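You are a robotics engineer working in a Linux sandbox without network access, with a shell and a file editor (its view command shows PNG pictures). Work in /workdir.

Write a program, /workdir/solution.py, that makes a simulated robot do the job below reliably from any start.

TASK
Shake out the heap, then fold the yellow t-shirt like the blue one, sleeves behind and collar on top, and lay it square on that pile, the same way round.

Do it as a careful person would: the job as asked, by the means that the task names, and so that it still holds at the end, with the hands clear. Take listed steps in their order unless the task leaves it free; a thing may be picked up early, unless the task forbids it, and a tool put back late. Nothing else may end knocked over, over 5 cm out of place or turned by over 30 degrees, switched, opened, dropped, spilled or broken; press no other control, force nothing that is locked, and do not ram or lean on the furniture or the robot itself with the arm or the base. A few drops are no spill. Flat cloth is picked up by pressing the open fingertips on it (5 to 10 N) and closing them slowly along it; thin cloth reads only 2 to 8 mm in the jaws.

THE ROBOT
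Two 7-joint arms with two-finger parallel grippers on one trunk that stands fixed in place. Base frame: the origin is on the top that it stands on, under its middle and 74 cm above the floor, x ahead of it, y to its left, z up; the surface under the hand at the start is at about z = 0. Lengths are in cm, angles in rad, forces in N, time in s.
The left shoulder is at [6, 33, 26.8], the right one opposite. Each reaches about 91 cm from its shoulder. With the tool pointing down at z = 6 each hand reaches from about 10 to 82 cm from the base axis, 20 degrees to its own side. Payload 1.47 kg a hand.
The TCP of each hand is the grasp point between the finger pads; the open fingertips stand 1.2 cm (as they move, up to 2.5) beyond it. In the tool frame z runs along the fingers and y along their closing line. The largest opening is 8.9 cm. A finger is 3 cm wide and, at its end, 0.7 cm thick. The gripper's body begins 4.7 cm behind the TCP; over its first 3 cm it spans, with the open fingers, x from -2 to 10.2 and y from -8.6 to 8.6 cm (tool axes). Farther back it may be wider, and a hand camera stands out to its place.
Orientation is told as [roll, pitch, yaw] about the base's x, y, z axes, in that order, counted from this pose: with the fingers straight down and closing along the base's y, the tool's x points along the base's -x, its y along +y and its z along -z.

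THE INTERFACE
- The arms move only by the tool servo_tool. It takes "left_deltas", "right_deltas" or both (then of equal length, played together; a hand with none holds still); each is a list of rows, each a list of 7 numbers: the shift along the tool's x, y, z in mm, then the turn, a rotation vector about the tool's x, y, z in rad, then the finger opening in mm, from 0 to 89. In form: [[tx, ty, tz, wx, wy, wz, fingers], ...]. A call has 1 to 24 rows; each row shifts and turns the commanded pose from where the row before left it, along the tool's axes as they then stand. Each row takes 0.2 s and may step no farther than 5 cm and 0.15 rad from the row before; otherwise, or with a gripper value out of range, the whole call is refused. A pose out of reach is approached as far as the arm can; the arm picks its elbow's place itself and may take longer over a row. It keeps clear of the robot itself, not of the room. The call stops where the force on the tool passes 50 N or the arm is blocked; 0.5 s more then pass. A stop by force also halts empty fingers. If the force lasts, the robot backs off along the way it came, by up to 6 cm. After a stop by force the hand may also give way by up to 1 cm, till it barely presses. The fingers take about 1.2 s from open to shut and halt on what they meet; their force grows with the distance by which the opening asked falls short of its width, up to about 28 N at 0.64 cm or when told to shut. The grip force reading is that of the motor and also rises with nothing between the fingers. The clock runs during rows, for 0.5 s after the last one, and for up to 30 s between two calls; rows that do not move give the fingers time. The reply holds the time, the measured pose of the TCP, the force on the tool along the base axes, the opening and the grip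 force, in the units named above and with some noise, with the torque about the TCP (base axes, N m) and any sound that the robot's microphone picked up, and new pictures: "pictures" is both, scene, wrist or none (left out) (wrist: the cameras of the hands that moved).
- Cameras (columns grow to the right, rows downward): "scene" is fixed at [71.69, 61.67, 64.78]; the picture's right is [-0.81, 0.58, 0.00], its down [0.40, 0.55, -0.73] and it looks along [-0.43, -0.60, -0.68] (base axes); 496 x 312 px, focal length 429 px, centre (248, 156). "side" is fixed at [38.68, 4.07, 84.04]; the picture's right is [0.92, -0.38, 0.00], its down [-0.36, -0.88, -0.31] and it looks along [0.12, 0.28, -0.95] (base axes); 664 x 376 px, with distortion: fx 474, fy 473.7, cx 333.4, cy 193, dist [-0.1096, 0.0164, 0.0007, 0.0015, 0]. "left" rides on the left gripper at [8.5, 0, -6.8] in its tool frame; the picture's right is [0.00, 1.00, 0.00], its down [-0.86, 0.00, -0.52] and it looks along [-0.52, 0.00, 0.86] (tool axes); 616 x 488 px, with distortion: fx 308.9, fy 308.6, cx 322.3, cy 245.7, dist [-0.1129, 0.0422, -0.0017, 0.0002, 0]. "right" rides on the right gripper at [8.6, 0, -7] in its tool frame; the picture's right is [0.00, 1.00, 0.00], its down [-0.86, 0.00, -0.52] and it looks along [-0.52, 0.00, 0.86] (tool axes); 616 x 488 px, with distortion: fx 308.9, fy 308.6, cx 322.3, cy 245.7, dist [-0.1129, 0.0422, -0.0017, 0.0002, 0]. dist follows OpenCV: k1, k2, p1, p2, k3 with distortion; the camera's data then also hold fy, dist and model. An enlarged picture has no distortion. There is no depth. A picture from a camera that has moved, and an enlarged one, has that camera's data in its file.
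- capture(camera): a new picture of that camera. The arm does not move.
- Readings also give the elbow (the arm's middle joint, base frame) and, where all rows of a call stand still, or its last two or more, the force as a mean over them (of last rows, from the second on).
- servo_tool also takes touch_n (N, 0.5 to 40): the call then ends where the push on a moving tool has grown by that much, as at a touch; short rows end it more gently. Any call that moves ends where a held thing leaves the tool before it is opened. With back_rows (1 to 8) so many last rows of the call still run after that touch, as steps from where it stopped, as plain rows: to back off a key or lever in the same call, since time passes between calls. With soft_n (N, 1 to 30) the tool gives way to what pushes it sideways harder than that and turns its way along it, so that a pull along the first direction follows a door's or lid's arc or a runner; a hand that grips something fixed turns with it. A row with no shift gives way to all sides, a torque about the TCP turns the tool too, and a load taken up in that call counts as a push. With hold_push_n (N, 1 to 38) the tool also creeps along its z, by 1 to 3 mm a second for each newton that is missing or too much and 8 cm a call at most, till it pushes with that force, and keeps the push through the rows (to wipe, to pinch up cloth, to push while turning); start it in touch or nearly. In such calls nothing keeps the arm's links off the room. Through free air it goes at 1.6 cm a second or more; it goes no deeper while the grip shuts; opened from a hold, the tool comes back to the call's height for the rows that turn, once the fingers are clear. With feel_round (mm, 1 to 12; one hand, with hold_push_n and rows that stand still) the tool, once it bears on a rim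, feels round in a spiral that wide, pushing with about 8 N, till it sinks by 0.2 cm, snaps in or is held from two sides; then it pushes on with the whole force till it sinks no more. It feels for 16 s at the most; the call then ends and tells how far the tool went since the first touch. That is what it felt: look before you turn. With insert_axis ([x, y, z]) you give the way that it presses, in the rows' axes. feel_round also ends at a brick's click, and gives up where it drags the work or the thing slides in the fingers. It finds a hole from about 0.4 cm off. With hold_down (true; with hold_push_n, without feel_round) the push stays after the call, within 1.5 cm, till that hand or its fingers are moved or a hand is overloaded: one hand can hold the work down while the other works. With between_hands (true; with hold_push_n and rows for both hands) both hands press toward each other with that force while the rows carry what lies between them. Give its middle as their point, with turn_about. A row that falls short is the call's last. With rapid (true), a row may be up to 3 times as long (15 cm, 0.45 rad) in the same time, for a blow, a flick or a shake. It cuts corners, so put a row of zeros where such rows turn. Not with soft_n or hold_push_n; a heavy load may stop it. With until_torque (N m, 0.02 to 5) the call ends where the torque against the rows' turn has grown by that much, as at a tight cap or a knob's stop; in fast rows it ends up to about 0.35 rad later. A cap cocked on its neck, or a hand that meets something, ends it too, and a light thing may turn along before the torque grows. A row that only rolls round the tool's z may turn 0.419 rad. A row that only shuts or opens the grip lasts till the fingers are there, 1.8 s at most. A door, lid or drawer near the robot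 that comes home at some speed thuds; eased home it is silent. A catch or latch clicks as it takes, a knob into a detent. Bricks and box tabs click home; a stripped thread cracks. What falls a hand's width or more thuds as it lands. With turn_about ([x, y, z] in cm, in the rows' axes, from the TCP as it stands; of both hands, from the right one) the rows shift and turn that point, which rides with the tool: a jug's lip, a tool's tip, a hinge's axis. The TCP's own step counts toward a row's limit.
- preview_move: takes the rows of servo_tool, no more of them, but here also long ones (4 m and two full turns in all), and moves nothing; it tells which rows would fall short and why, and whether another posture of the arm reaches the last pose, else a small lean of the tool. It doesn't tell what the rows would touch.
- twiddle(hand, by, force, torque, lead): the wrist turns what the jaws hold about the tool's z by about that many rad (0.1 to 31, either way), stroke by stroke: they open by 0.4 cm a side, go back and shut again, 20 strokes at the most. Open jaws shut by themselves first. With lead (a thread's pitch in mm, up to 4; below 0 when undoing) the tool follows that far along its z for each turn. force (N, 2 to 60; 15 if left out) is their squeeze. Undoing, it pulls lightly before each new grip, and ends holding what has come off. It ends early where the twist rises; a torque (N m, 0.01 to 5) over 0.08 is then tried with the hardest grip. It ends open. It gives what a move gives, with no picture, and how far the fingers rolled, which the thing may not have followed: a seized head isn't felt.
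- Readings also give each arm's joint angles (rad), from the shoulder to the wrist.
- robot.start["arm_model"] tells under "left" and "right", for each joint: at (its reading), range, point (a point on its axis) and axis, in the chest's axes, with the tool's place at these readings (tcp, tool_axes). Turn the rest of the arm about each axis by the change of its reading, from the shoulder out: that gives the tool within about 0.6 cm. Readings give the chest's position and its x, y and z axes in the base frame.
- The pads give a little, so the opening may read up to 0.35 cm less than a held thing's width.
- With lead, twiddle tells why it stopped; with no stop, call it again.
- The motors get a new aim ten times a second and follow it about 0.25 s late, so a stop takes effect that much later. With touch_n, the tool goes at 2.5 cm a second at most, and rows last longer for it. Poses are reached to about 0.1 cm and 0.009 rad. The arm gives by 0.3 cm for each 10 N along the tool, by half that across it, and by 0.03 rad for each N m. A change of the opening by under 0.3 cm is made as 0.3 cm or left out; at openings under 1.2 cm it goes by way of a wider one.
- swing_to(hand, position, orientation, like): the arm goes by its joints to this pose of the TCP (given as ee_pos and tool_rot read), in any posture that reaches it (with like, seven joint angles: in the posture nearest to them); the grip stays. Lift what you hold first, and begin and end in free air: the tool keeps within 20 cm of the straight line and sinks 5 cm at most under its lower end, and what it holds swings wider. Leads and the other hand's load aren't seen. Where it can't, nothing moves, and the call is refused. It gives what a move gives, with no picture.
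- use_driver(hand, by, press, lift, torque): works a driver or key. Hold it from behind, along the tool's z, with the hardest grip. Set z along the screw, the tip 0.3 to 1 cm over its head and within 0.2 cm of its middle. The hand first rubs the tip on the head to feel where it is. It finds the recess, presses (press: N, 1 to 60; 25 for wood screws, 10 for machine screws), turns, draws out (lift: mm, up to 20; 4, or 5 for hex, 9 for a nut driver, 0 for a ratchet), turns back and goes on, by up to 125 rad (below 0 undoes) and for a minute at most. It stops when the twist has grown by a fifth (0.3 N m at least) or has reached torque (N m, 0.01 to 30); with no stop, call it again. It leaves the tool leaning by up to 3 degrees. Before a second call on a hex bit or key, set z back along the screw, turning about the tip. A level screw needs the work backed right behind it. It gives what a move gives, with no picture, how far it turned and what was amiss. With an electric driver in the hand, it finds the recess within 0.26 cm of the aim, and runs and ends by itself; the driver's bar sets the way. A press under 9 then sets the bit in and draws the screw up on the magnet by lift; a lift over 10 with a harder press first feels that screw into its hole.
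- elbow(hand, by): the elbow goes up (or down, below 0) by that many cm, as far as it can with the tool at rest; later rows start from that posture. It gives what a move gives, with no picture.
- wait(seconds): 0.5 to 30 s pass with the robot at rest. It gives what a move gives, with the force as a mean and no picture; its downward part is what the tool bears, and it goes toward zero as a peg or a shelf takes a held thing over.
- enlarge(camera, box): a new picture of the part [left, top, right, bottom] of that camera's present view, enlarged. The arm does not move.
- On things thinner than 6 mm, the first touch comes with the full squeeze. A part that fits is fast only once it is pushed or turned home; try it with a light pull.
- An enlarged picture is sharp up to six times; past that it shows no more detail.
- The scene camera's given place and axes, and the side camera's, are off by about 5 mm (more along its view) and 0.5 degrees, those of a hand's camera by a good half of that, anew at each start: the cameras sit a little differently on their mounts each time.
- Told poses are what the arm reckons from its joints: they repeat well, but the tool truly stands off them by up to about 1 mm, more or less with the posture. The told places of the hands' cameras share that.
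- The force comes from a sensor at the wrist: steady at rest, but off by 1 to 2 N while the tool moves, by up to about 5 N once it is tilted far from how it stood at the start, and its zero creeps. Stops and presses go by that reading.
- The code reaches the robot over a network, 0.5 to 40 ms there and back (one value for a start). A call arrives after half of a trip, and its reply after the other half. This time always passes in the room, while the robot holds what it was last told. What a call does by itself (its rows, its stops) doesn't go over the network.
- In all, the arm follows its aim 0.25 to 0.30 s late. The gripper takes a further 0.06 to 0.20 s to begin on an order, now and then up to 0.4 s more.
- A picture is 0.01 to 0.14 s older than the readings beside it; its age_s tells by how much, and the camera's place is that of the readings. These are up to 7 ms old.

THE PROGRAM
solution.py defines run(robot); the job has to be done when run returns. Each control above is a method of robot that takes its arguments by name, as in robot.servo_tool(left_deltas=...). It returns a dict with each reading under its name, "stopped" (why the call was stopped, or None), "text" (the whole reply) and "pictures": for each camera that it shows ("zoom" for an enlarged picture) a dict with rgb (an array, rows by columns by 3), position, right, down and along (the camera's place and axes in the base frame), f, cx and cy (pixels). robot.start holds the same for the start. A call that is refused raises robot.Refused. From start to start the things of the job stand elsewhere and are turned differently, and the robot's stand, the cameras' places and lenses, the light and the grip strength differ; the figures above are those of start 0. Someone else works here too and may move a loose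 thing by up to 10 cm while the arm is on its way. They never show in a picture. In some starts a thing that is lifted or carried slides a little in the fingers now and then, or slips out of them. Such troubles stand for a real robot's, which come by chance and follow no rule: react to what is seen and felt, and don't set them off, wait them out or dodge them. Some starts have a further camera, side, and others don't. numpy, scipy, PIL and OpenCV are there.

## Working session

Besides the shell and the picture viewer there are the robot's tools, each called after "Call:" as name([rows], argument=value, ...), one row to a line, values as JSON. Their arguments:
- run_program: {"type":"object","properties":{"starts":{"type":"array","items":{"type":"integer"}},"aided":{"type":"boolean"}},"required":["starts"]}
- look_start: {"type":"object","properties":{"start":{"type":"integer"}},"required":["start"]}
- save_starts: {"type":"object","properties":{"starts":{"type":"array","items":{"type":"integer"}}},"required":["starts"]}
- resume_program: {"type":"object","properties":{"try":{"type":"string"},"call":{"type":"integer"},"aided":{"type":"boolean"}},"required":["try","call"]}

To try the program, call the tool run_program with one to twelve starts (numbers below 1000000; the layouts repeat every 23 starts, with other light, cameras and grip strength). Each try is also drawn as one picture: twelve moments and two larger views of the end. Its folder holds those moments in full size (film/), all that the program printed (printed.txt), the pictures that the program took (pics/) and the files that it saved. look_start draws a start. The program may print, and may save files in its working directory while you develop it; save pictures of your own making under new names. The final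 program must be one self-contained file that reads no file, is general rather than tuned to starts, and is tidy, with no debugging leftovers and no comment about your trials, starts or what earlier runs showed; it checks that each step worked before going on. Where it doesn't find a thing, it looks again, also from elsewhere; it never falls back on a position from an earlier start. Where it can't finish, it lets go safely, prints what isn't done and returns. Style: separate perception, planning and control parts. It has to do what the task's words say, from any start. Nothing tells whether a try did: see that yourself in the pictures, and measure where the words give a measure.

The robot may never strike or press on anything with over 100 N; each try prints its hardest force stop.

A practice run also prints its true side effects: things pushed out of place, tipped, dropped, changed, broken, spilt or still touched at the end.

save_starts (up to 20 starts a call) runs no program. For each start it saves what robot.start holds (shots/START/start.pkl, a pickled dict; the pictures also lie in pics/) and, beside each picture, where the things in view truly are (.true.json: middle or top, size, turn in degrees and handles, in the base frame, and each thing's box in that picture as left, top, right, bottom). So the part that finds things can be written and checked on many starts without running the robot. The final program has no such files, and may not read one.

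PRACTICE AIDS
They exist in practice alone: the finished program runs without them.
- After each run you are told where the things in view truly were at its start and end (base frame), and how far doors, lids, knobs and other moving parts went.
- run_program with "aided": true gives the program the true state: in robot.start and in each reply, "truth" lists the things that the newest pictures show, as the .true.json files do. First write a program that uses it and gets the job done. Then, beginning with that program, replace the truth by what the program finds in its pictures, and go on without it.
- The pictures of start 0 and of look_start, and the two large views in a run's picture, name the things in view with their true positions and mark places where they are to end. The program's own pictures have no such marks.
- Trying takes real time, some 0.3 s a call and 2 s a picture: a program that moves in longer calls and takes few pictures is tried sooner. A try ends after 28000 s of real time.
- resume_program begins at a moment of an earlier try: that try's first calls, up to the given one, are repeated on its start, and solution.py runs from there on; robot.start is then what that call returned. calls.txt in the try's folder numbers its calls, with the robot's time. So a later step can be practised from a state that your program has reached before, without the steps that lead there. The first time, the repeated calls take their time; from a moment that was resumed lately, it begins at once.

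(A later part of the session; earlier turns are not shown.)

```bash
cd /workdir; ls; ls src dev runs; wc -l src/*.py; cat src/00_head.py src/10_perception.py
```

```text
__pycache__
dev
mk.sh
pics
runs
shots
solution.py
src
start0
view
dev:
base.py
cam.py
dbg.py
dbg2.py
e1.py
e2.py
e3.py
e4.py
e5.py
e6.py
f1.py
f2.py
info.py
kin.py
lib.py
mid.py
mock.py
mont.py
rows.py
sheet.py
show.py
skills.py
skills2.py
t.py
util.py

runs:
003_start8
004_start8
005_start1
005_start11
005_start8
005_start9
006_start0
006_start10
006_start12
006_start13
006_start14
006_start15
006_start2
006_start3
006_start4
006_start5
006_start6
006_start7
007_start0
007_start1
007_start10
007_start11
007_start2
007_start3
007_start4
007_start5
007_start6
007_start7
007_start8
007_start9
008_start2
009_start3
010_start3

src:
00_head.py
10_perception.py
20_planning.py
40_control.py
50_skills.py
60_job.py
   71 src/00_head.py
  298 src/10_perception.py
  179 src/20_planning.py
  163 src/40_control.py
  100 src/50_skills.py
  325 src/60_job.py
 1136 total
"""Shake out a crumpled t-shirt, fold it like the one on the pile and lay it on that pile.

Lengths are in cm and angles in rad, in the robot's base frame; finger openings are in mm.
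"""
import math
from dataclasses import dataclass, replace

import cv2
import numpy as np
from scipy import ndimage, stats
from scipy.spatial.transform import Rotation

HANDS = ("left", "right")
UP = np.array([0.0, 0.0, 1.0])


class Trouble(Exception):
    """A step did not work."""


# ----------------------------------------------------------------------------- geometry

def unit(v):
    v = np.asarray(v, float)
    return v / max(np.linalg.norm(v), 1e-9)


def wrap(angle):
    return (angle + math.pi) % (2 * math.pi) - math.pi


def heading(v):
    return math.atan2(v[1], v[0])


def towards(angle):
    return np.array([math.cos(angle), math.sin(angle)])


def left_of(v):
    return np.array([-v[1], v[0]])


def at(xy, z):
    return np.array([xy[0], xy[1], z], float)


def turn(axis, angle):
    return cv2.Rodrigues(unit(axis) * float(angle))[0]


def turn_between(a, b):
    """Rotation vector of the shortest turn from one direction to another."""
    normal = np.cross(a, b)
    return unit(normal) * math.atan2(np.linalg.norm(normal), np.dot(a, b))


def tool_axes(fingers, camera_side):
    """Axes of a tool whose fingers point one way and whose camera stands out to a side."""
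    z = unit(fingers)
    x = unit(camera_side - z * np.dot(camera_side, z))
    return np.column_stack([x, np.cross(z, x), z])


def other(hand):
    return "right" if hand == "left" else "left"


def side_of(hand):
    return 1.0 if hand == "left" else -1.0


# ----------------------------------------------------------------------------- perception

CELL = 0.2
MAP_X, MAP_Y = (0.0, 86.0), (-76.0, 60.0)


def project(picture, points):
    """Pixels at which the points show; far outside the picture for those out of its view."""
    offset = np.asarray(points, float) - picture["position"]
    depth = offset @ np.asarray(picture["along"])
    x = offset @ np.asarray(picture["right"]) / np.maximum(depth, 1e-3)
    y = offset @ np.asarray(picture["down"]) / np.maximum(depth, 1e-3)
    r2 = np.minimum(x * x + y * y, 4.0)
    k1, k2, p1, p2, k3 = picture["dist"] if picture.get("dist") is not None else np.zeros(5)
    gain = 1 + r2 * (k1 + r2 * (k2 + r2 * k3))
    u = picture["cx"] + picture["f"] * (x * gain + 2 * p1 * x * y + p2 * (r2 + 2 * x * x))
    v = picture["cy"] + picture.get("fy", picture["f"]) * (y * gain + p1 * (r2 + 2 * y * y) + 2 * p2 * x * y)
    return np.where((depth > 0.5)[..., None], np.clip(np.stack([u, v], -1), -3e3, 3e3), -3e3)


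def fingertip_reach(opening):
    """How far the fingertips stand beyond the TCP at an opening."""
    return math.sqrt(5.5 ** 2 - (opening / 20 - 0.85) ** 2) - 3.0


def hidden_by_gripper(picture, pose):
    """Mask of the pixels that a gripper in this pose covers."""
    half, tip = pose.grip / 20, fingertip_reach(pose.grip)
    parts = [[(x, s * y, z) for x in (-1.8, 1.8) for y, z in outline] for s in (-1, 1) for outline in (
        ((half - 0.2, tip + 0.2), (half + 1.0, tip + 0.2), (half - 0.2, tip - 4.2), (half + 1.9, tip - 4.2)),
        ((half - 0.2, tip - 3.6), (half + 2.8, tip - 3.6), (0.0, -6.0), (half + 4.2, -5.5)))]
    parts.append([(x, y, z) for x in (-2.6, 2.9) for y in (-6, 6) for z in (-4.5, -6.5)])
    mask = np.zeros(picture["rgb"].shape[:2], np.uint8)
    for part in parts:
        pixels = project(picture, pose.p + np.array(part) @ pose.axes.T)
        pixels = pixels[pixels[:, 0] > -3e3]
        if len(pixels) > 2:
            cv2.fillConvexPoly(mask, cv2.convexHull(pixels.astype(np.int32)), 1)
    return mask > 0


def to_cells(xy):
    xy = np.asarray(xy, float)
    return np.stack([MAP_Y[1] - xy[..., 1], MAP_X[1] - xy[..., 0]], -1) / CELL


def to_table(cells):
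    cells = np.asarray(cells, float) * CELL
    return np.stack([MAP_X[1] - cells[..., 1], MAP_Y[1] - cells[..., 0]], -1)


MAP_SHAPE = (round((MAP_X[1] - MAP_X[0]) / CELL), round((MAP_Y[1] - MAP_Y[0]) / CELL))
MAP_POINTS = to_table(np.stack(np.meshgrid(np.arange(MAP_SHAPE[1]), np.arange(MAP_SHAPE[0])), -1))


def disc(radius):
    size = 2 * round(radius / CELL) + 1
    return cv2.getStructuringElement(cv2.MORPH_ELLIPSE, (size, size))


def grown(mask, by):
    grow = cv2.dilate if by > 0 else cv2.erode
    return grow(mask.astype(np.uint8), disc(abs(by))) > 0


def largest_part(mask):
    count, labels, parts, _ = cv2.connectedComponentsWithStats(mask.astype(np.uint8))
    return labels == 1 + np.argmax(parts[1:, cv2.CC_STAT_AREA]) if count > 1 else np.zeros_like(mask, bool)


def area_of(mask):
    return np.count_nonzero(mask) * CELL ** 2


def local_mean(values, mask, radius):
    weight = cv2.GaussianBlur(mask.astype(np.float32), (0, 0), radius / CELL)
    return cv2.GaussianBlur(np.where(mask, values, 0).astype(np.float32), (0, 0), radius / CELL) / (weight + 1e-6)


class TopView:
    """A picture redrawn as a map of a level plane."""

    def __init__(self, picture, height, gripper=None):
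        self.picture, self.height, self.gripper = picture, height, gripper
        points = np.dstack([MAP_POINTS, np.full(MAP_SHAPE, height)])
        pixels = project(picture, points).astype(np.float32)
        free = np.ones(picture["rgb"].shape[:2], bool) if gripper is None else ~hidden_by_gripper(picture, gripper)
        self.rgb = cv2.remap(picture["rgb"].astype(np.float32), pixels, None, cv2.INTER_LINEAR)
        self.seen = cv2.remap(free.astype(np.float32), pixels, None, cv2.INTER_LINEAR) > 0.99
        self.r, self.g, self.b = np.moveaxis(cv2.GaussianBlur(self.rgb, (0, 0), 0.8) + 6, -1, 0)

    def warmth(self):
        return (self.r - self.g) / (self.r + self.g)

    def yellowness(self):
        score = (self.g - self.b - 1.1 * np.abs(self.r - self.g)) / (self.r + self.g + self.b + 250)
        return np.where(self.seen & ((self.warmth() > 0.012) | (self.r > 245)), score, 0)

    def blueness(self):
        return np.where(self.seen & (self.b > self.g * 1.05) & (self.b > 45), (self.b - self.r) / (self.b + self.r), 0)

    def patch(self, score, floor):
        """The largest patch that stands out in a colour score, bounded half way to what lies next to it."""
        core = largest_part(grown(score > floor, -0.6))
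        if area_of(core) < 8:
            return None
        ring = grown(core, 6.0) & ~grown(core, 3.0) & self.seen
        around = np.median(score[ring]) if ring.any() else 0.0
        loose = score > around + 0.28 * (np.percentile(score[core], 60) - around)
        inside = largest_part(grown(loose, -0.6))
        if not inside.any():
            return None
        outside = ~grown(loose, 0.4) & self.seen
        level = (local_mean(score, inside, 1.0) + local_mean(score, outside, 1.0)) / 2
        return grown(inside, 0.2) | (loose & grown(inside, 1.6) & (score > level))


class Shape:
    """The outline of a piece of cloth on the map."""

    def __init__(self, mask, view):
        self.view = view
        self.mask = ndimage.binary_fill_holes(largest_part(mask))
        contours = cv2.findContours(self.mask.astype(np.uint8), cv2.RETR_EXTERNAL, cv2.CHAIN_APPROX_NONE)[0]
        self.outline = ndimage.gaussian_filter1d(to_table(max(contours, key=len)[:, 0]), 1.0, axis=0, mode="wrap")
        self.points = MAP_POINTS[self.mask]
        self.centre = self.points.mean(axis=0)
        self.area = area_of(self.mask)
        self.cut_off = np.count_nonzero(grown(self.mask, 0.4) & ~view.seen) * CELL / 2 > 2.0

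    def inward(self, xy, radius=4.0):
        """The way into the cloth from a point of its outline."""
        return unit(self.points[np.linalg.norm(self.points - xy, axis=1) < radius].mean(axis=0) - xy)

    def filled_angle(self, radius=3.5):
        """For each point of the outline, the angle that the cloth fills round it."""
        kernel = disc(radius).astype(np.float32)
        filled = cv2.filter2D(self.mask.astype(np.float32), -1, kernel / kernel.sum())
        cells = to_cells(self.outline)
        return 2 * math.pi * ndimage.map_coordinates(filled, [cells[:, 1], cells[:, 0]], order=1)

    def edge_on(self, xy, outward, half_width=1.0):
        """The outermost point of the cloth on a line."""
        offsets = self.points - xy
        along = offsets[np.abs(offsets @ left_of(outward)) < half_width] @ outward
        if not len(along):
            raise Trouble("the cloth is not where its edge was expected")
        return xy + outward * np.sort(along)[-min(len(along), round(half_width / CELL))]


@dataclass
class Box:
    """A rectangle on the map; its own x runs along its axis and its own y to the left of that."""
    centre: np.ndarray
    axis: np.ndarray
    length: float
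    width: float

    def local(self, points):
        return (points - self.centre) @ np.column_stack([self.axis, left_of(self.axis)])

    def point(self, along, across=0.0):
        return self.centre + self.axis * along + left_of(self.axis) * across

    def overhang(self, points):
        return float((np.abs(self.local(points)) - (self.length / 2, self.width / 2)).max())


def extents(along, across, step=1.0):
    """For each slice along a cloud of points, its place and how far the cloud reaches to either side."""
    index = np.floor((along - along.min()) / step).astype(int)
    used = np.unique(index)
    return (along.min() + (used + 0.5) * step,
            ndimage.minimum(across, index, used), ndimage.maximum(across, index, used))


def fit_box(shape, axis):
    """The rectangle that the straight parts of an outline follow, with its axis near the given one."""
    angle = cv2.minAreaRect(shape.outline.astype(np.float32))[2]
    axis = max((towards(math.radians(angle + 90 * k)) for k in range(4)), key=lambda a: a @ axis)
    for _ in range(2):
        along, across = Box(shape.centre, axis, 0, 0).local(shape.points).T
        places, right, left = extents(along, across)
        slope = stats.theilslopes(((right + left) / 2)[2:-2], places[2:-2])[0]
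        axis = unit(axis + left_of(axis) * slope)
    box = Box(shape.centre, axis, 0, 0)
    along, across = box.local(shape.points).T
    _, right, left = extents(along, across)
    _, back, front = extents(across, along)
    right, left = np.median(right), np.median(left)
    back, front = np.percentile(back, 30), np.percentile(front, 70)
    return Box(box.point((back + front) / 2, (right + left) / 2), axis, front - back, left - right)


def find_shirt(view):
    """The yellow shirt's outline, its print included."""
    yellow = view.patch(view.yellowness(), 0.06)
    if yellow is None:
        return None
    hull = cv2.fillConvexPoly(np.zeros(MAP_SHAPE, np.uint8), cv2.convexHull(cv2.findNonZero(yellow.astype(np.uint8))), 1)
    blue = (view.blueness() > 0.1) & (hull > 0)
    pale = (view.warmth() < 0.045) & (view.b > 0.72 * view.g) & (view.g > np.median(view.g[yellow])) & (hull > 0)
    whole = cv2.morphologyEx((yellow | blue | pale).astype(np.uint8), cv2.MORPH_CLOSE, disc(0.4)) > 0
    shape = Shape(whole, view)
    shape.printed = area_of(grown(shape.mask & ~yellow, -0.4))
    return shape


def find_pile(view):
    blue = view.patch(view.blueness(), 0.2)
    return Shape(blue, view) if blue is not None and area_of(blue) > 120 else None


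def height_between(first, second):
    """Height of a flat thing, from where it seems to lie in two views."""
    rays = []
    for shape in (first, second):
        eye = np.asarray(shape.view.picture["position"], float)
        slope = (shape.centre - eye[:2]) / (shape.view.height - eye[2])
        rays.append((eye[:2] - slope * eye[2], slope))
    gap, closing = rays[0][0] - rays[1][0], rays[0][1] - rays[1][1]
    return float(-(gap @ closing) / (closing @ closing))


def folded_box(shape):
    """The rectangle of a folded shirt, its axis pointing to the collar, which lies darker at one edge."""
    shade = shape.view.rgb.sum(axis=2)
    inner = grown(shape.mask, -1.0)
    creases = np.abs(local_mean(shade, inner, 0.25) - local_mean(shade, inner, 1.2))[inner]

    def collar_at(axis):
        box = fit_box(shape, axis)
        along, across = box.local(MAP_POINTS[inner]).T
        return creases[(along > box.length / 2 - 7) & (np.abs(across) < 4.5)].mean()

    axis = fit_box(shape, towards(0)).axis
    return fit_box(shape, max((axis, left_of(axis), -axis, -left_of(axis)), key=collar_at))


def find_wall(view):
    """How far ahead the wooden top meets the wall, or None if that is not in view."""
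    rows = np.flatnonzero((view.seen.sum(axis=1) > 100) & (MAP_POINTS[:, 0, 0] > 45))[::-1]
    warmth = view.warmth()
    profile = np.array([np.median(warmth[row, view.seen[row]]) for row in rows])
    beyond = np.flatnonzero(ndimage.maximum_filter1d(profile, 7) < 0.02) if len(rows) > 20 else []
    return float(MAP_POINTS[rows[beyond[0]], 0, 0]) - 3 * CELL if len(beyond) else None


@dataclass
class Body:
    """The body of a shirt whose hem lies free; it rises from the middle of the hem towards the collar."""
    hem: np.ndarray
    rise: np.ndarray
    width: float
    length: float
    misfit: float

    def local(self, points):
        return (points - self.hem) @ np.column_stack([self.rise, left_of(self.rise)])

    def point(self, up, across=0.0):
        return self.hem + self.rise * up + left_of(self.rise) * across


def body_along(shape, rise, width):
    """Reads the end of an outline that lies against a direction as a hem with two side seams."""
    up, across = Body(shape.centre, rise, 0, 0, 0).local(shape.points[::3]).T
    lower = up < up.min() + 0.62 * width
    places, right, left = (part[3:] for part in extents(up[lower], across[lower]))
    if len(places) < 8:
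        return None, 0.0
    middle, span = np.median(left + right) / 2, np.median(left - right)
    central = np.abs(across - middle) < span / 2 - 2
    if np.count_nonzero(central) < 50:
        return None, 0.0
    sideways, hem, top = extents(across[central], up[central])
    misfit = np.std(left) + np.std(right) + np.std(hem) + max(0.0, abs(span - width) - 0.1 * width) / 2
    skew = (np.polyfit(places, (left + right) / 2, 1)[0] - np.polyfit(sideways, hem, 1)[0]) / 2
    origin = shape.centre + rise * np.median(hem) + left_of(rise) * middle
    return Body(origin, rise, span, np.percentile(top, 80) - np.median(hem), misfit), skew


def find_body(shape, width):
    """The body that fits an outline best, for a shirt of about this width."""
    trials = [body_along(shape, towards(angle), width) for angle in np.arange(0, 2 * math.pi, 0.1)]
    trials = [trial for trial in trials if trial[0]]
    if not trials:
        return None
    body, skew = min(trials, key=lambda trial: trial[0].misfit)
    return body_along(shape, unit(body.rise + left_of(body.rise) * np.clip(skew, -0.1, 0.1)), width)[0] or body


def neck_of(shape, body):
    """The middle of the top edge, between the two sloping shoulders."""
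    up, across = body.local(shape.points).T
    shoulders = across[np.abs(up - (body.length - 2.5)) < 0.4]
    return body.point(body.length, (shoulders.min() + shoulders.max()) / 2 if len(shoulders) else 0.0)
```

```bash
cd /workdir; cat src/20_planning.py src/40_control.py
```

```text
# ----------------------------------------------------------------------------- planning

OPEN, SHUT = 89.0, 0.0
CAMERA_ON_TOOL, CAMERA_TILT = np.array([8.55, 0.0, -6.9]), 0.543
WRIST_BEHIND_TCP, WRIST_OFFSET = 26.9, 7.6
SHELF_DEPTH, SHELF_UNDERSIDE, HEADROOM = 22.0, 60.0, 82.0

# The hand as balls in the tool frame: fingers, knuckles, camera, body and wrist.
HAND_BALLS = np.array([(0, 0, 0, 3.5), (0, 6.5, -6.5, 2.8), (0, -6.5, -6.5, 2.8), (8.2, 0, -7.5, 2.8),
                       (0, 0, -13, 6.5), (0, 0, -20, 6.0), (0, 0, -27, 6.5)])

LEANS = np.array([(x, y) for x in np.arange(-20, 21) for y in np.arange(-20, 21) if x * x + y * y <= 400]) * 0.05


def lean_turns(leans):
    """The turns that make fingers lean by these level vectors, whose length is the angle."""
    return Rotation.from_rotvec(np.cross(-UP, np.c_[leans, np.zeros(len(leans))])).as_matrix()


LEAN_TURNS = lean_turns(LEANS)


@dataclass
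class Pose:
    """Place, axes and finger opening of a tool; None keeps what was before."""
    p: np.ndarray = None
    axes: np.ndarray = None
    grip: float = None
    strain: float = 0.0

    def after(self, before):
        return Pose(before.p if self.p is None else np.asarray(self.p, float),
                    before.axes if self.axes is None else self.axes,
                    before.grip if self.grip is None else self.grip)


def upright(facing):
    """Axes of a tool that points straight down, its camera standing out towards a heading."""
    return tool_axes(-UP, at(towards(facing), 0.0))


def rows_unit(vectors):
    return vectors / np.maximum(np.linalg.norm(vectors, axis=-1, keepdims=True), 1e-9)


def viewing_pose(eye, target):
    """Tool pose that puts the hand's camera at the eye, aimed at the target."""
    axes = tool_axes(np.subtract(target, eye), np.array([1.0, 0.0, 0.0])) @ turn((0, 1, 0), CAMERA_TILT)
    return Pose(np.asarray(eye, float) - axes @ CAMERA_ON_TOOL, axes, OPEN)


def wrist_spin(shoulder, tcp, axes):
    """How far the wrist is turned from the middle of its range, and where the middle has the camera."""
    fingers = axes[..., 2]
    outward = rows_unit((tcp - WRIST_BEHIND_TCP * fingers - shoulder) * (1, 1, 0)) + 0.15 * UP
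    neutral = rows_unit(outward - fingers * np.sum(outward * fingers, axis=-1, keepdims=True))
    camera = axes[..., 0]
    return np.arctan2(np.sum(camera * np.cross(fingers, neutral), axis=-1), np.sum(camera * neutral, axis=-1)), neutral


class Room:
    """Chooses tool poses that the arms reach and that keep clear of the wall and of the shelf above its foot."""

    def __init__(self, shoulders, wall):
        self.shoulders, self.wall = shoulders, wall

    def strain(self, hand, tcp, axes):
        """By how many cm each of these poses asks too much of the arm or of the room, and of the wrist."""
        spin, neutral = wrist_spin(self.shoulders[hand], tcp, axes)
        reach = np.linalg.norm(tcp - WRIST_BEHIND_TCP * axes[:, :, 2] - WRIST_OFFSET * neutral - self.shoulders[hand], axis=1)
        balls = tcp[:, None] + np.einsum("nij,kj->nki", axes, HAND_BALLS[:, :3])
        front, top = balls[..., 0] + HAND_BALLS[:, 3], balls[..., 2] + HAND_BALLS[:, 3]
        shelf = np.minimum(front - (self.wall - SHELF_DEPTH), top - SHELF_UNDERSIDE)
        excess = [reach - 63.0, 18.5 - reach, front.max(axis=1) - (self.wall - 1.0), shelf.max(axis=1),
                  top.max(axis=1) - HEADROOM]
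        return np.maximum(excess, 0).sum(axis=0), 10 * np.maximum(np.abs(spin) - 2.6, 0)

    def pose(self, hand, tip, facing, lean=(0.0, 0.0), grip=SHUT, level=False):
        """The pose that has the fingertips at a point, with the fingers leaning as near to a wish as can be.

        The point's height is that of the fingertips' lowest corner; level keeps both fingertips equally high.
        """
        leans = np.outer(np.arange(-12, 13) * 0.05, towards(facing)) if level else LEANS
        axes = (lean_turns(leans) if level else LEAN_TURNS) @ upright(facing)
        drop = 1.5 * np.abs(axes[:, 2, 0]) + (grip / 20 + 0.6) * np.abs(axes[:, 2, 1])
        tcp = np.asarray(tip, float) + np.outer(drop, UP) - axes[:, :, 2] * fingertip_reach(grip)
        strain, twist = self.strain(hand, tcp, axes)
        best = np.argmin(strain + np.sum((leans - lean) ** 2, axis=1))
        return Pose(tcp[best], axes[best], grip, float(strain[best] + twist[best]))


@dataclass
class Grasp:
    """A pinch over an edge of the cloth: one finger stands on it, depth inside the edge, the other beside it."""
    edge: np.ndarray
    inward: np.ndarray
    depth: float = 2.3
    gap: float = 2.0
    floor: float = 0.0
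    thickness: float = 0.3
    lean: tuple = (0.0, 0.0)
    facing: float = None

    @property
    def spot(self):
        return self.edge + self.inward * self.depth

    @property
    def opening(self):
        return min(OPEN, 10 * (self.depth + self.gap))

    def pose(self, room, hand, above=0.0):
        middle = self.spot - self.inward * self.opening / 20
        return room.pose(hand, at(middle, self.floor + self.thickness + above), self.facing, self.lean, self.opening, True)


def edge_grasp(shape, xy, outward, **details):
    return Grasp(shape.edge_on(xy, outward), -outward, **details)


def tip_grasp(shape, tip):
    return Grasp(tip, shape.inward(tip), depth=2.8, thickness=0.4)


def aim(room, hand, grasp, later=(), avoid=None):
    """Settles which way the camera faces in a grasp; returns the strain of the better way.

    later lists the points, with the turn, that the hand goes to next; avoid is where the other hand stands.
    """
    def judged(facing):
        pose = replace(grasp, facing=facing).pose(room, hand)
        strain = pose.strain + sum(room.pose(hand, point, facing + by).strain for point, by in later)
        crowding = 0.0 if avoid is None else max(0.0, 18.0 - np.linalg.norm(grasp.spot + 8.5 * towards(facing) - avoid))
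        spin = abs(wrist_spin(room.shoulders[hand], pose.p, pose.axes)[0])
        return strain + crowding + 3 * (1 + pose.axes[2, 2]) + 0.1 * spin, strain, facing

    _, strain, grasp.facing = min(judged(heading(grasp.inward) + by) for by in (-math.pi / 2, math.pi / 2))
    return strain


def aim_freely(room, hand, grasp, later=(), avoid=None):
    """Like aim, but the fingers may also close at a slant to the way into the cloth."""
    options = [replace(grasp, inward=towards(heading(grasp.inward) + by)) for by in (0, -0.3, 0.3, -0.6, 0.6)]
    strains = [aim(room, hand, option, later, avoid) for option in options]
    best = int(np.argmin(np.array(strains) + (0, 0.1, 0.1, 0.3, 0.3)))
    return options[best], strains[best]


def farthest_tips(shape):
    """The two pointed places of an outline that lie farthest apart, the left one first."""
    points, bluntness = shape.outline[::2], shape.filled_angle()[::2]
    worth = np.linalg.norm(points[:, None] - points, axis=2) - 1.5 * (bluntness[:, None] + bluntness)
    return sorted(points[list(np.unravel_index(np.argmax(worth), worth.shape))], key=lambda p: -p[1])


def tip_towards(shape, distances):
    """The pointed place of an outline for which a distance is largest."""
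    return shape.outline[np.argmax(distances - 1.0 * shape.filled_angle())]


def squaring_turn(left, right):
    """The turn that sets two hands side by side."""
    return wrap(math.pi / 2 - heading(left - right))


def laying_path(hang, run):
    """Points (way made, height) along which a hanging cloth is drawn down flat over a run."""
    return [(min(1.5, run - hang + 1), hang), (0.45 * hang, 0.6 * hang), (0.82 * hang, 0.26 * hang),
            (run - 0.06 * hang, 0.08 * hang), (run, 0.0)]


def folding_path(start, end, landing, count=8):
    """Points of an arch along which the fingertips carry an edge over a fold."""
    angles = np.arange(1, count + 1) * math.pi / count
    rise = 0.36 * np.linalg.norm(end - start) + 0.5
    return [at(start + (end - start) * (1 - math.cos(a)) / 2, rise * math.sin(a) + 0.4 + (landing - 0.4) * a / math.pi)
            for a in angles]

# ----------------------------------------------------------------------------- control

FINGERS_DOWN = np.diag([-1.0, 1.0, -1.0])
ROWS_PER_CALL, ROW_TURN = 24, 0.135


class Arm:
    """Kinematics of one arm."""

    def __init__(self, model, chest):
        self.readings = np.array(model["at"])
        self.limits = np.array(model["range"])
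        self.points = np.array(model["point"]) + chest
        self.joint_axes = np.array([unit(a) for a in model["axis"]])
        self.tcp = np.array(model["tcp"]) + chest
        self.tool = np.array(model["tool_axes"]).T
        self.shoulder = self.points[0]

    def forward(self, angles):
        axes, shift, points, joint_axes = np.eye(3), np.zeros(3), [], []
        for point, axis, change in zip(self.points, self.joint_axes, angles - self.readings):
            points.append(axes @ point + shift)
            joint_axes.append(axes @ axis)
            step = turn(axis, change)
            shift = shift + axes @ (point - step @ point)
            axes = axes @ step
        return axes @ self.tcp + shift, axes @ self.tool, np.array(points), np.array(joint_axes)

    def posture(self, p, axes):
        """Joint angles for a pose with the elbow up, and the distance by which they miss it."""
        sense = self.joint_axes[0][2]
        angles = np.array([sense * heading(p - self.shoulder), -0.2, 0, 1.9, 0, 1.2, sense * self.spin(p, axes)])
        for _ in range(40):
            tcp, tool, points, joint_axes = self.forward(angles)
            error = np.r_[(p - tcp) / 30, Rotation.from_matrix(axes @ tool.T).as_rotvec()]
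            if np.linalg.norm(error) < 1e-3:
                break
            jacobian = np.vstack([np.cross(joint_axes, tcp - points).T / 30, joint_axes.T])
            inverse = jacobian.T @ np.linalg.inv(jacobian @ jacobian.T + 1e-3 * np.eye(6))
            step = inverse @ error - (np.eye(7) - inverse @ jacobian)[:, 2] * 0.3 * angles[2]
            angles = np.clip(angles + step * min(1, 0.4 / np.abs(step).max()), *self.limits.T)
        return angles, 30 * np.linalg.norm(error)

    def spin(self, p, axes):
        return float(wrist_spin(self.shoulder, p, axes)[0])

    def sweep(self, start, end):
        """The turn between two poses as a tilt and a roll that stays within the wrist's range."""
        tilt = turn_between(start.axes[:, 2], end.axes[:, 2])
        tilted = cv2.Rodrigues(tilt)[0] @ start.axes
        roll = math.atan2(end.axes[:, 0] @ tilted[:, 1], end.axes[:, 0] @ tilted[:, 0])
        spins = [self.spin(start.p + (end.p - start.p) * k, self.axes_at(start, tilt, roll, k))
                 for k in np.linspace(0, 1, 7)]
        return tilt, roll + spins[-1] - np.unwrap(spins)[-1]

    @staticmethod
    def axes_at(start, tilt, roll, share):
        return cv2.Rodrigues(tilt * share)[0] @ start.axes @ turn(UP, roll * share)


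class Hands:
    """Moves both tools along poses in the base frame and keeps the newest readings."""

    def __init__(self, robot):
        self.robot = robot
        self.reading = robot.start
        chest = np.array(robot.start["chest position"])
        self.arm = {h: Arm(robot.start["arm_model"][h], chest) for h in HANDS}
        self.grip = {h: OPEN for h in HANDS}

    def call(self, control, **arguments):
        try:
            reply = getattr(self.robot, control)(**arguments)
        except self.robot.Refused as refusal:
            raise Trouble(f"{control} was refused: {refusal}") from refusal
        if "left_ee_pos" in reply:
            self.reading = reply
        return reply

    def pose(self, hand):
        angles = self.reading[hand + "_tool_rot"]
        axes = Rotation.from_euler("xyz", angles).as_matrix() @ FINGERS_DOWN
        return Pose(np.array(self.reading[hand + "_ee_pos"], float), axes, self.grip[hand])

    def width(self, hand):
        return self.reading[hand + "_width"]

    def force(self, hand):
        return np.array(self.reading[hand + "_contact_force"], float)

    def picture(self, camera):
        return self.call("capture", camera=camera)["pictures"][camera]

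    def wait(self, seconds):
        self.call("wait", seconds=seconds)

    def tip(self, hand):
        pose = self.pose(hand)
        return pose.p + pose.axes[:, 2] * fingertip_reach(pose.grip)

    def holds(self, hand):
        return self.grip[hand] == SHUT and self.width(hand) > 0.03

    def play(self, paths, **options):
        """Runs one row for each pose of the paths; tells whether a touch that was asked for ended it."""
        count = len(next(iter(paths.values())))
        for first in range(0, count, ROWS_PER_CALL):
            parts = {h: path[first:first + ROWS_PER_CALL] for h, path in paths.items()}
            rows = {h + "_deltas": self.rows(h, part, 149.0 if options.get("rapid") else 49.9) for h, part in parts.items()}
            stopped = self.call("servo_tool", **rows, **options)["stopped"]
            for h, part in parts.items():
                self.grip[h] = part[-1].grip if not stopped or part[0].grip == part[-1].grip else self.opening(h)
            if stopped and "touch_n" in options and not any(word in stopped for word in ("limit", "blocked", "left the")):
                return True
            if stopped:
                raise Trouble(stopped)
            miss = max(np.linalg.norm(self.pose(h).p - part[-1].p) for h, part in parts.items())
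            if miss > 1.5 and "hold_push_n" not in options:
                raise Trouble(f"a hand fell {miss:.0f} cm short of its aim")
        return False

    def opening(self, hand):
        return min(OPEN, 10 * self.width(hand)) if self.width(hand) > 1.5 else SHUT

    def rows(self, hand, path, longest):
        before, rows = self.pose(hand), []
        for pose in path:
            shift = before.axes.T @ (pose.p - before.p) * 10
            rotation = Rotation.from_matrix(before.axes.T @ pose.axes).as_rotvec()
            rotation *= min(1.0, 0.149 / max(np.linalg.norm(rotation), 1e-9))
            shift *= min(1.0, longest / max(np.linalg.norm(shift), 1e-9))
            rows.append([float(v) for v in (*shift, *rotation, pose.grip)])
            before = Pose(before.p + before.axes @ shift / 10, before.axes @ cv2.Rodrigues(rotation)[0])
        return rows

    def paths(self, legs, step):
        """Poses along straight legs; each leg maps hands to goals and may name its own step."""
        hands = [h for h in HANDS if any(h in leg for leg in legs)]
        now = {h: self.pose(h) for h in hands}
        paths = {h: [] for h in hands}
        for leg in legs:
            goals = {h: leg.get(h, Pose()).after(now[h]) for h in hands}
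            sweeps = {h: self.arm[h].sweep(now[h], goals[h]) for h in hands}
            count = max(max(np.linalg.norm(goals[h].p - now[h].p) / leg.get("step", step),
                            math.hypot(np.linalg.norm(sweeps[h][0]), sweeps[h][1]) / ROW_TURN) for h in hands)
            count = max(1, math.ceil(count))
            for h in hands:
                paths[h] += [Pose(now[h].p + (goals[h].p - now[h].p) * k / count,
                                  Arm.axes_at(now[h], *sweeps[h], k / count), goals[h].grip)
                             for k in range(1, count + 1)]
            now = goals
        return paths

    def move(self, *legs, step=4.2, **options):
        return self.play(self.paths(legs, step), **options)

    def swing(self, hand, pose):
        """Goes to a pose by the joints, into the posture with the elbow up."""
        angles, _ = self.arm[hand].posture(pose.p, pose.axes)
        rpy = Rotation.from_matrix(pose.axes @ FINGERS_DOWN).as_euler("xyz")
        self.call("swing_to", hand=hand, position=[float(v) for v in pose.p],
                  orientation=[float(v) for v in rpy], like=[float(v) for v in angles])
```

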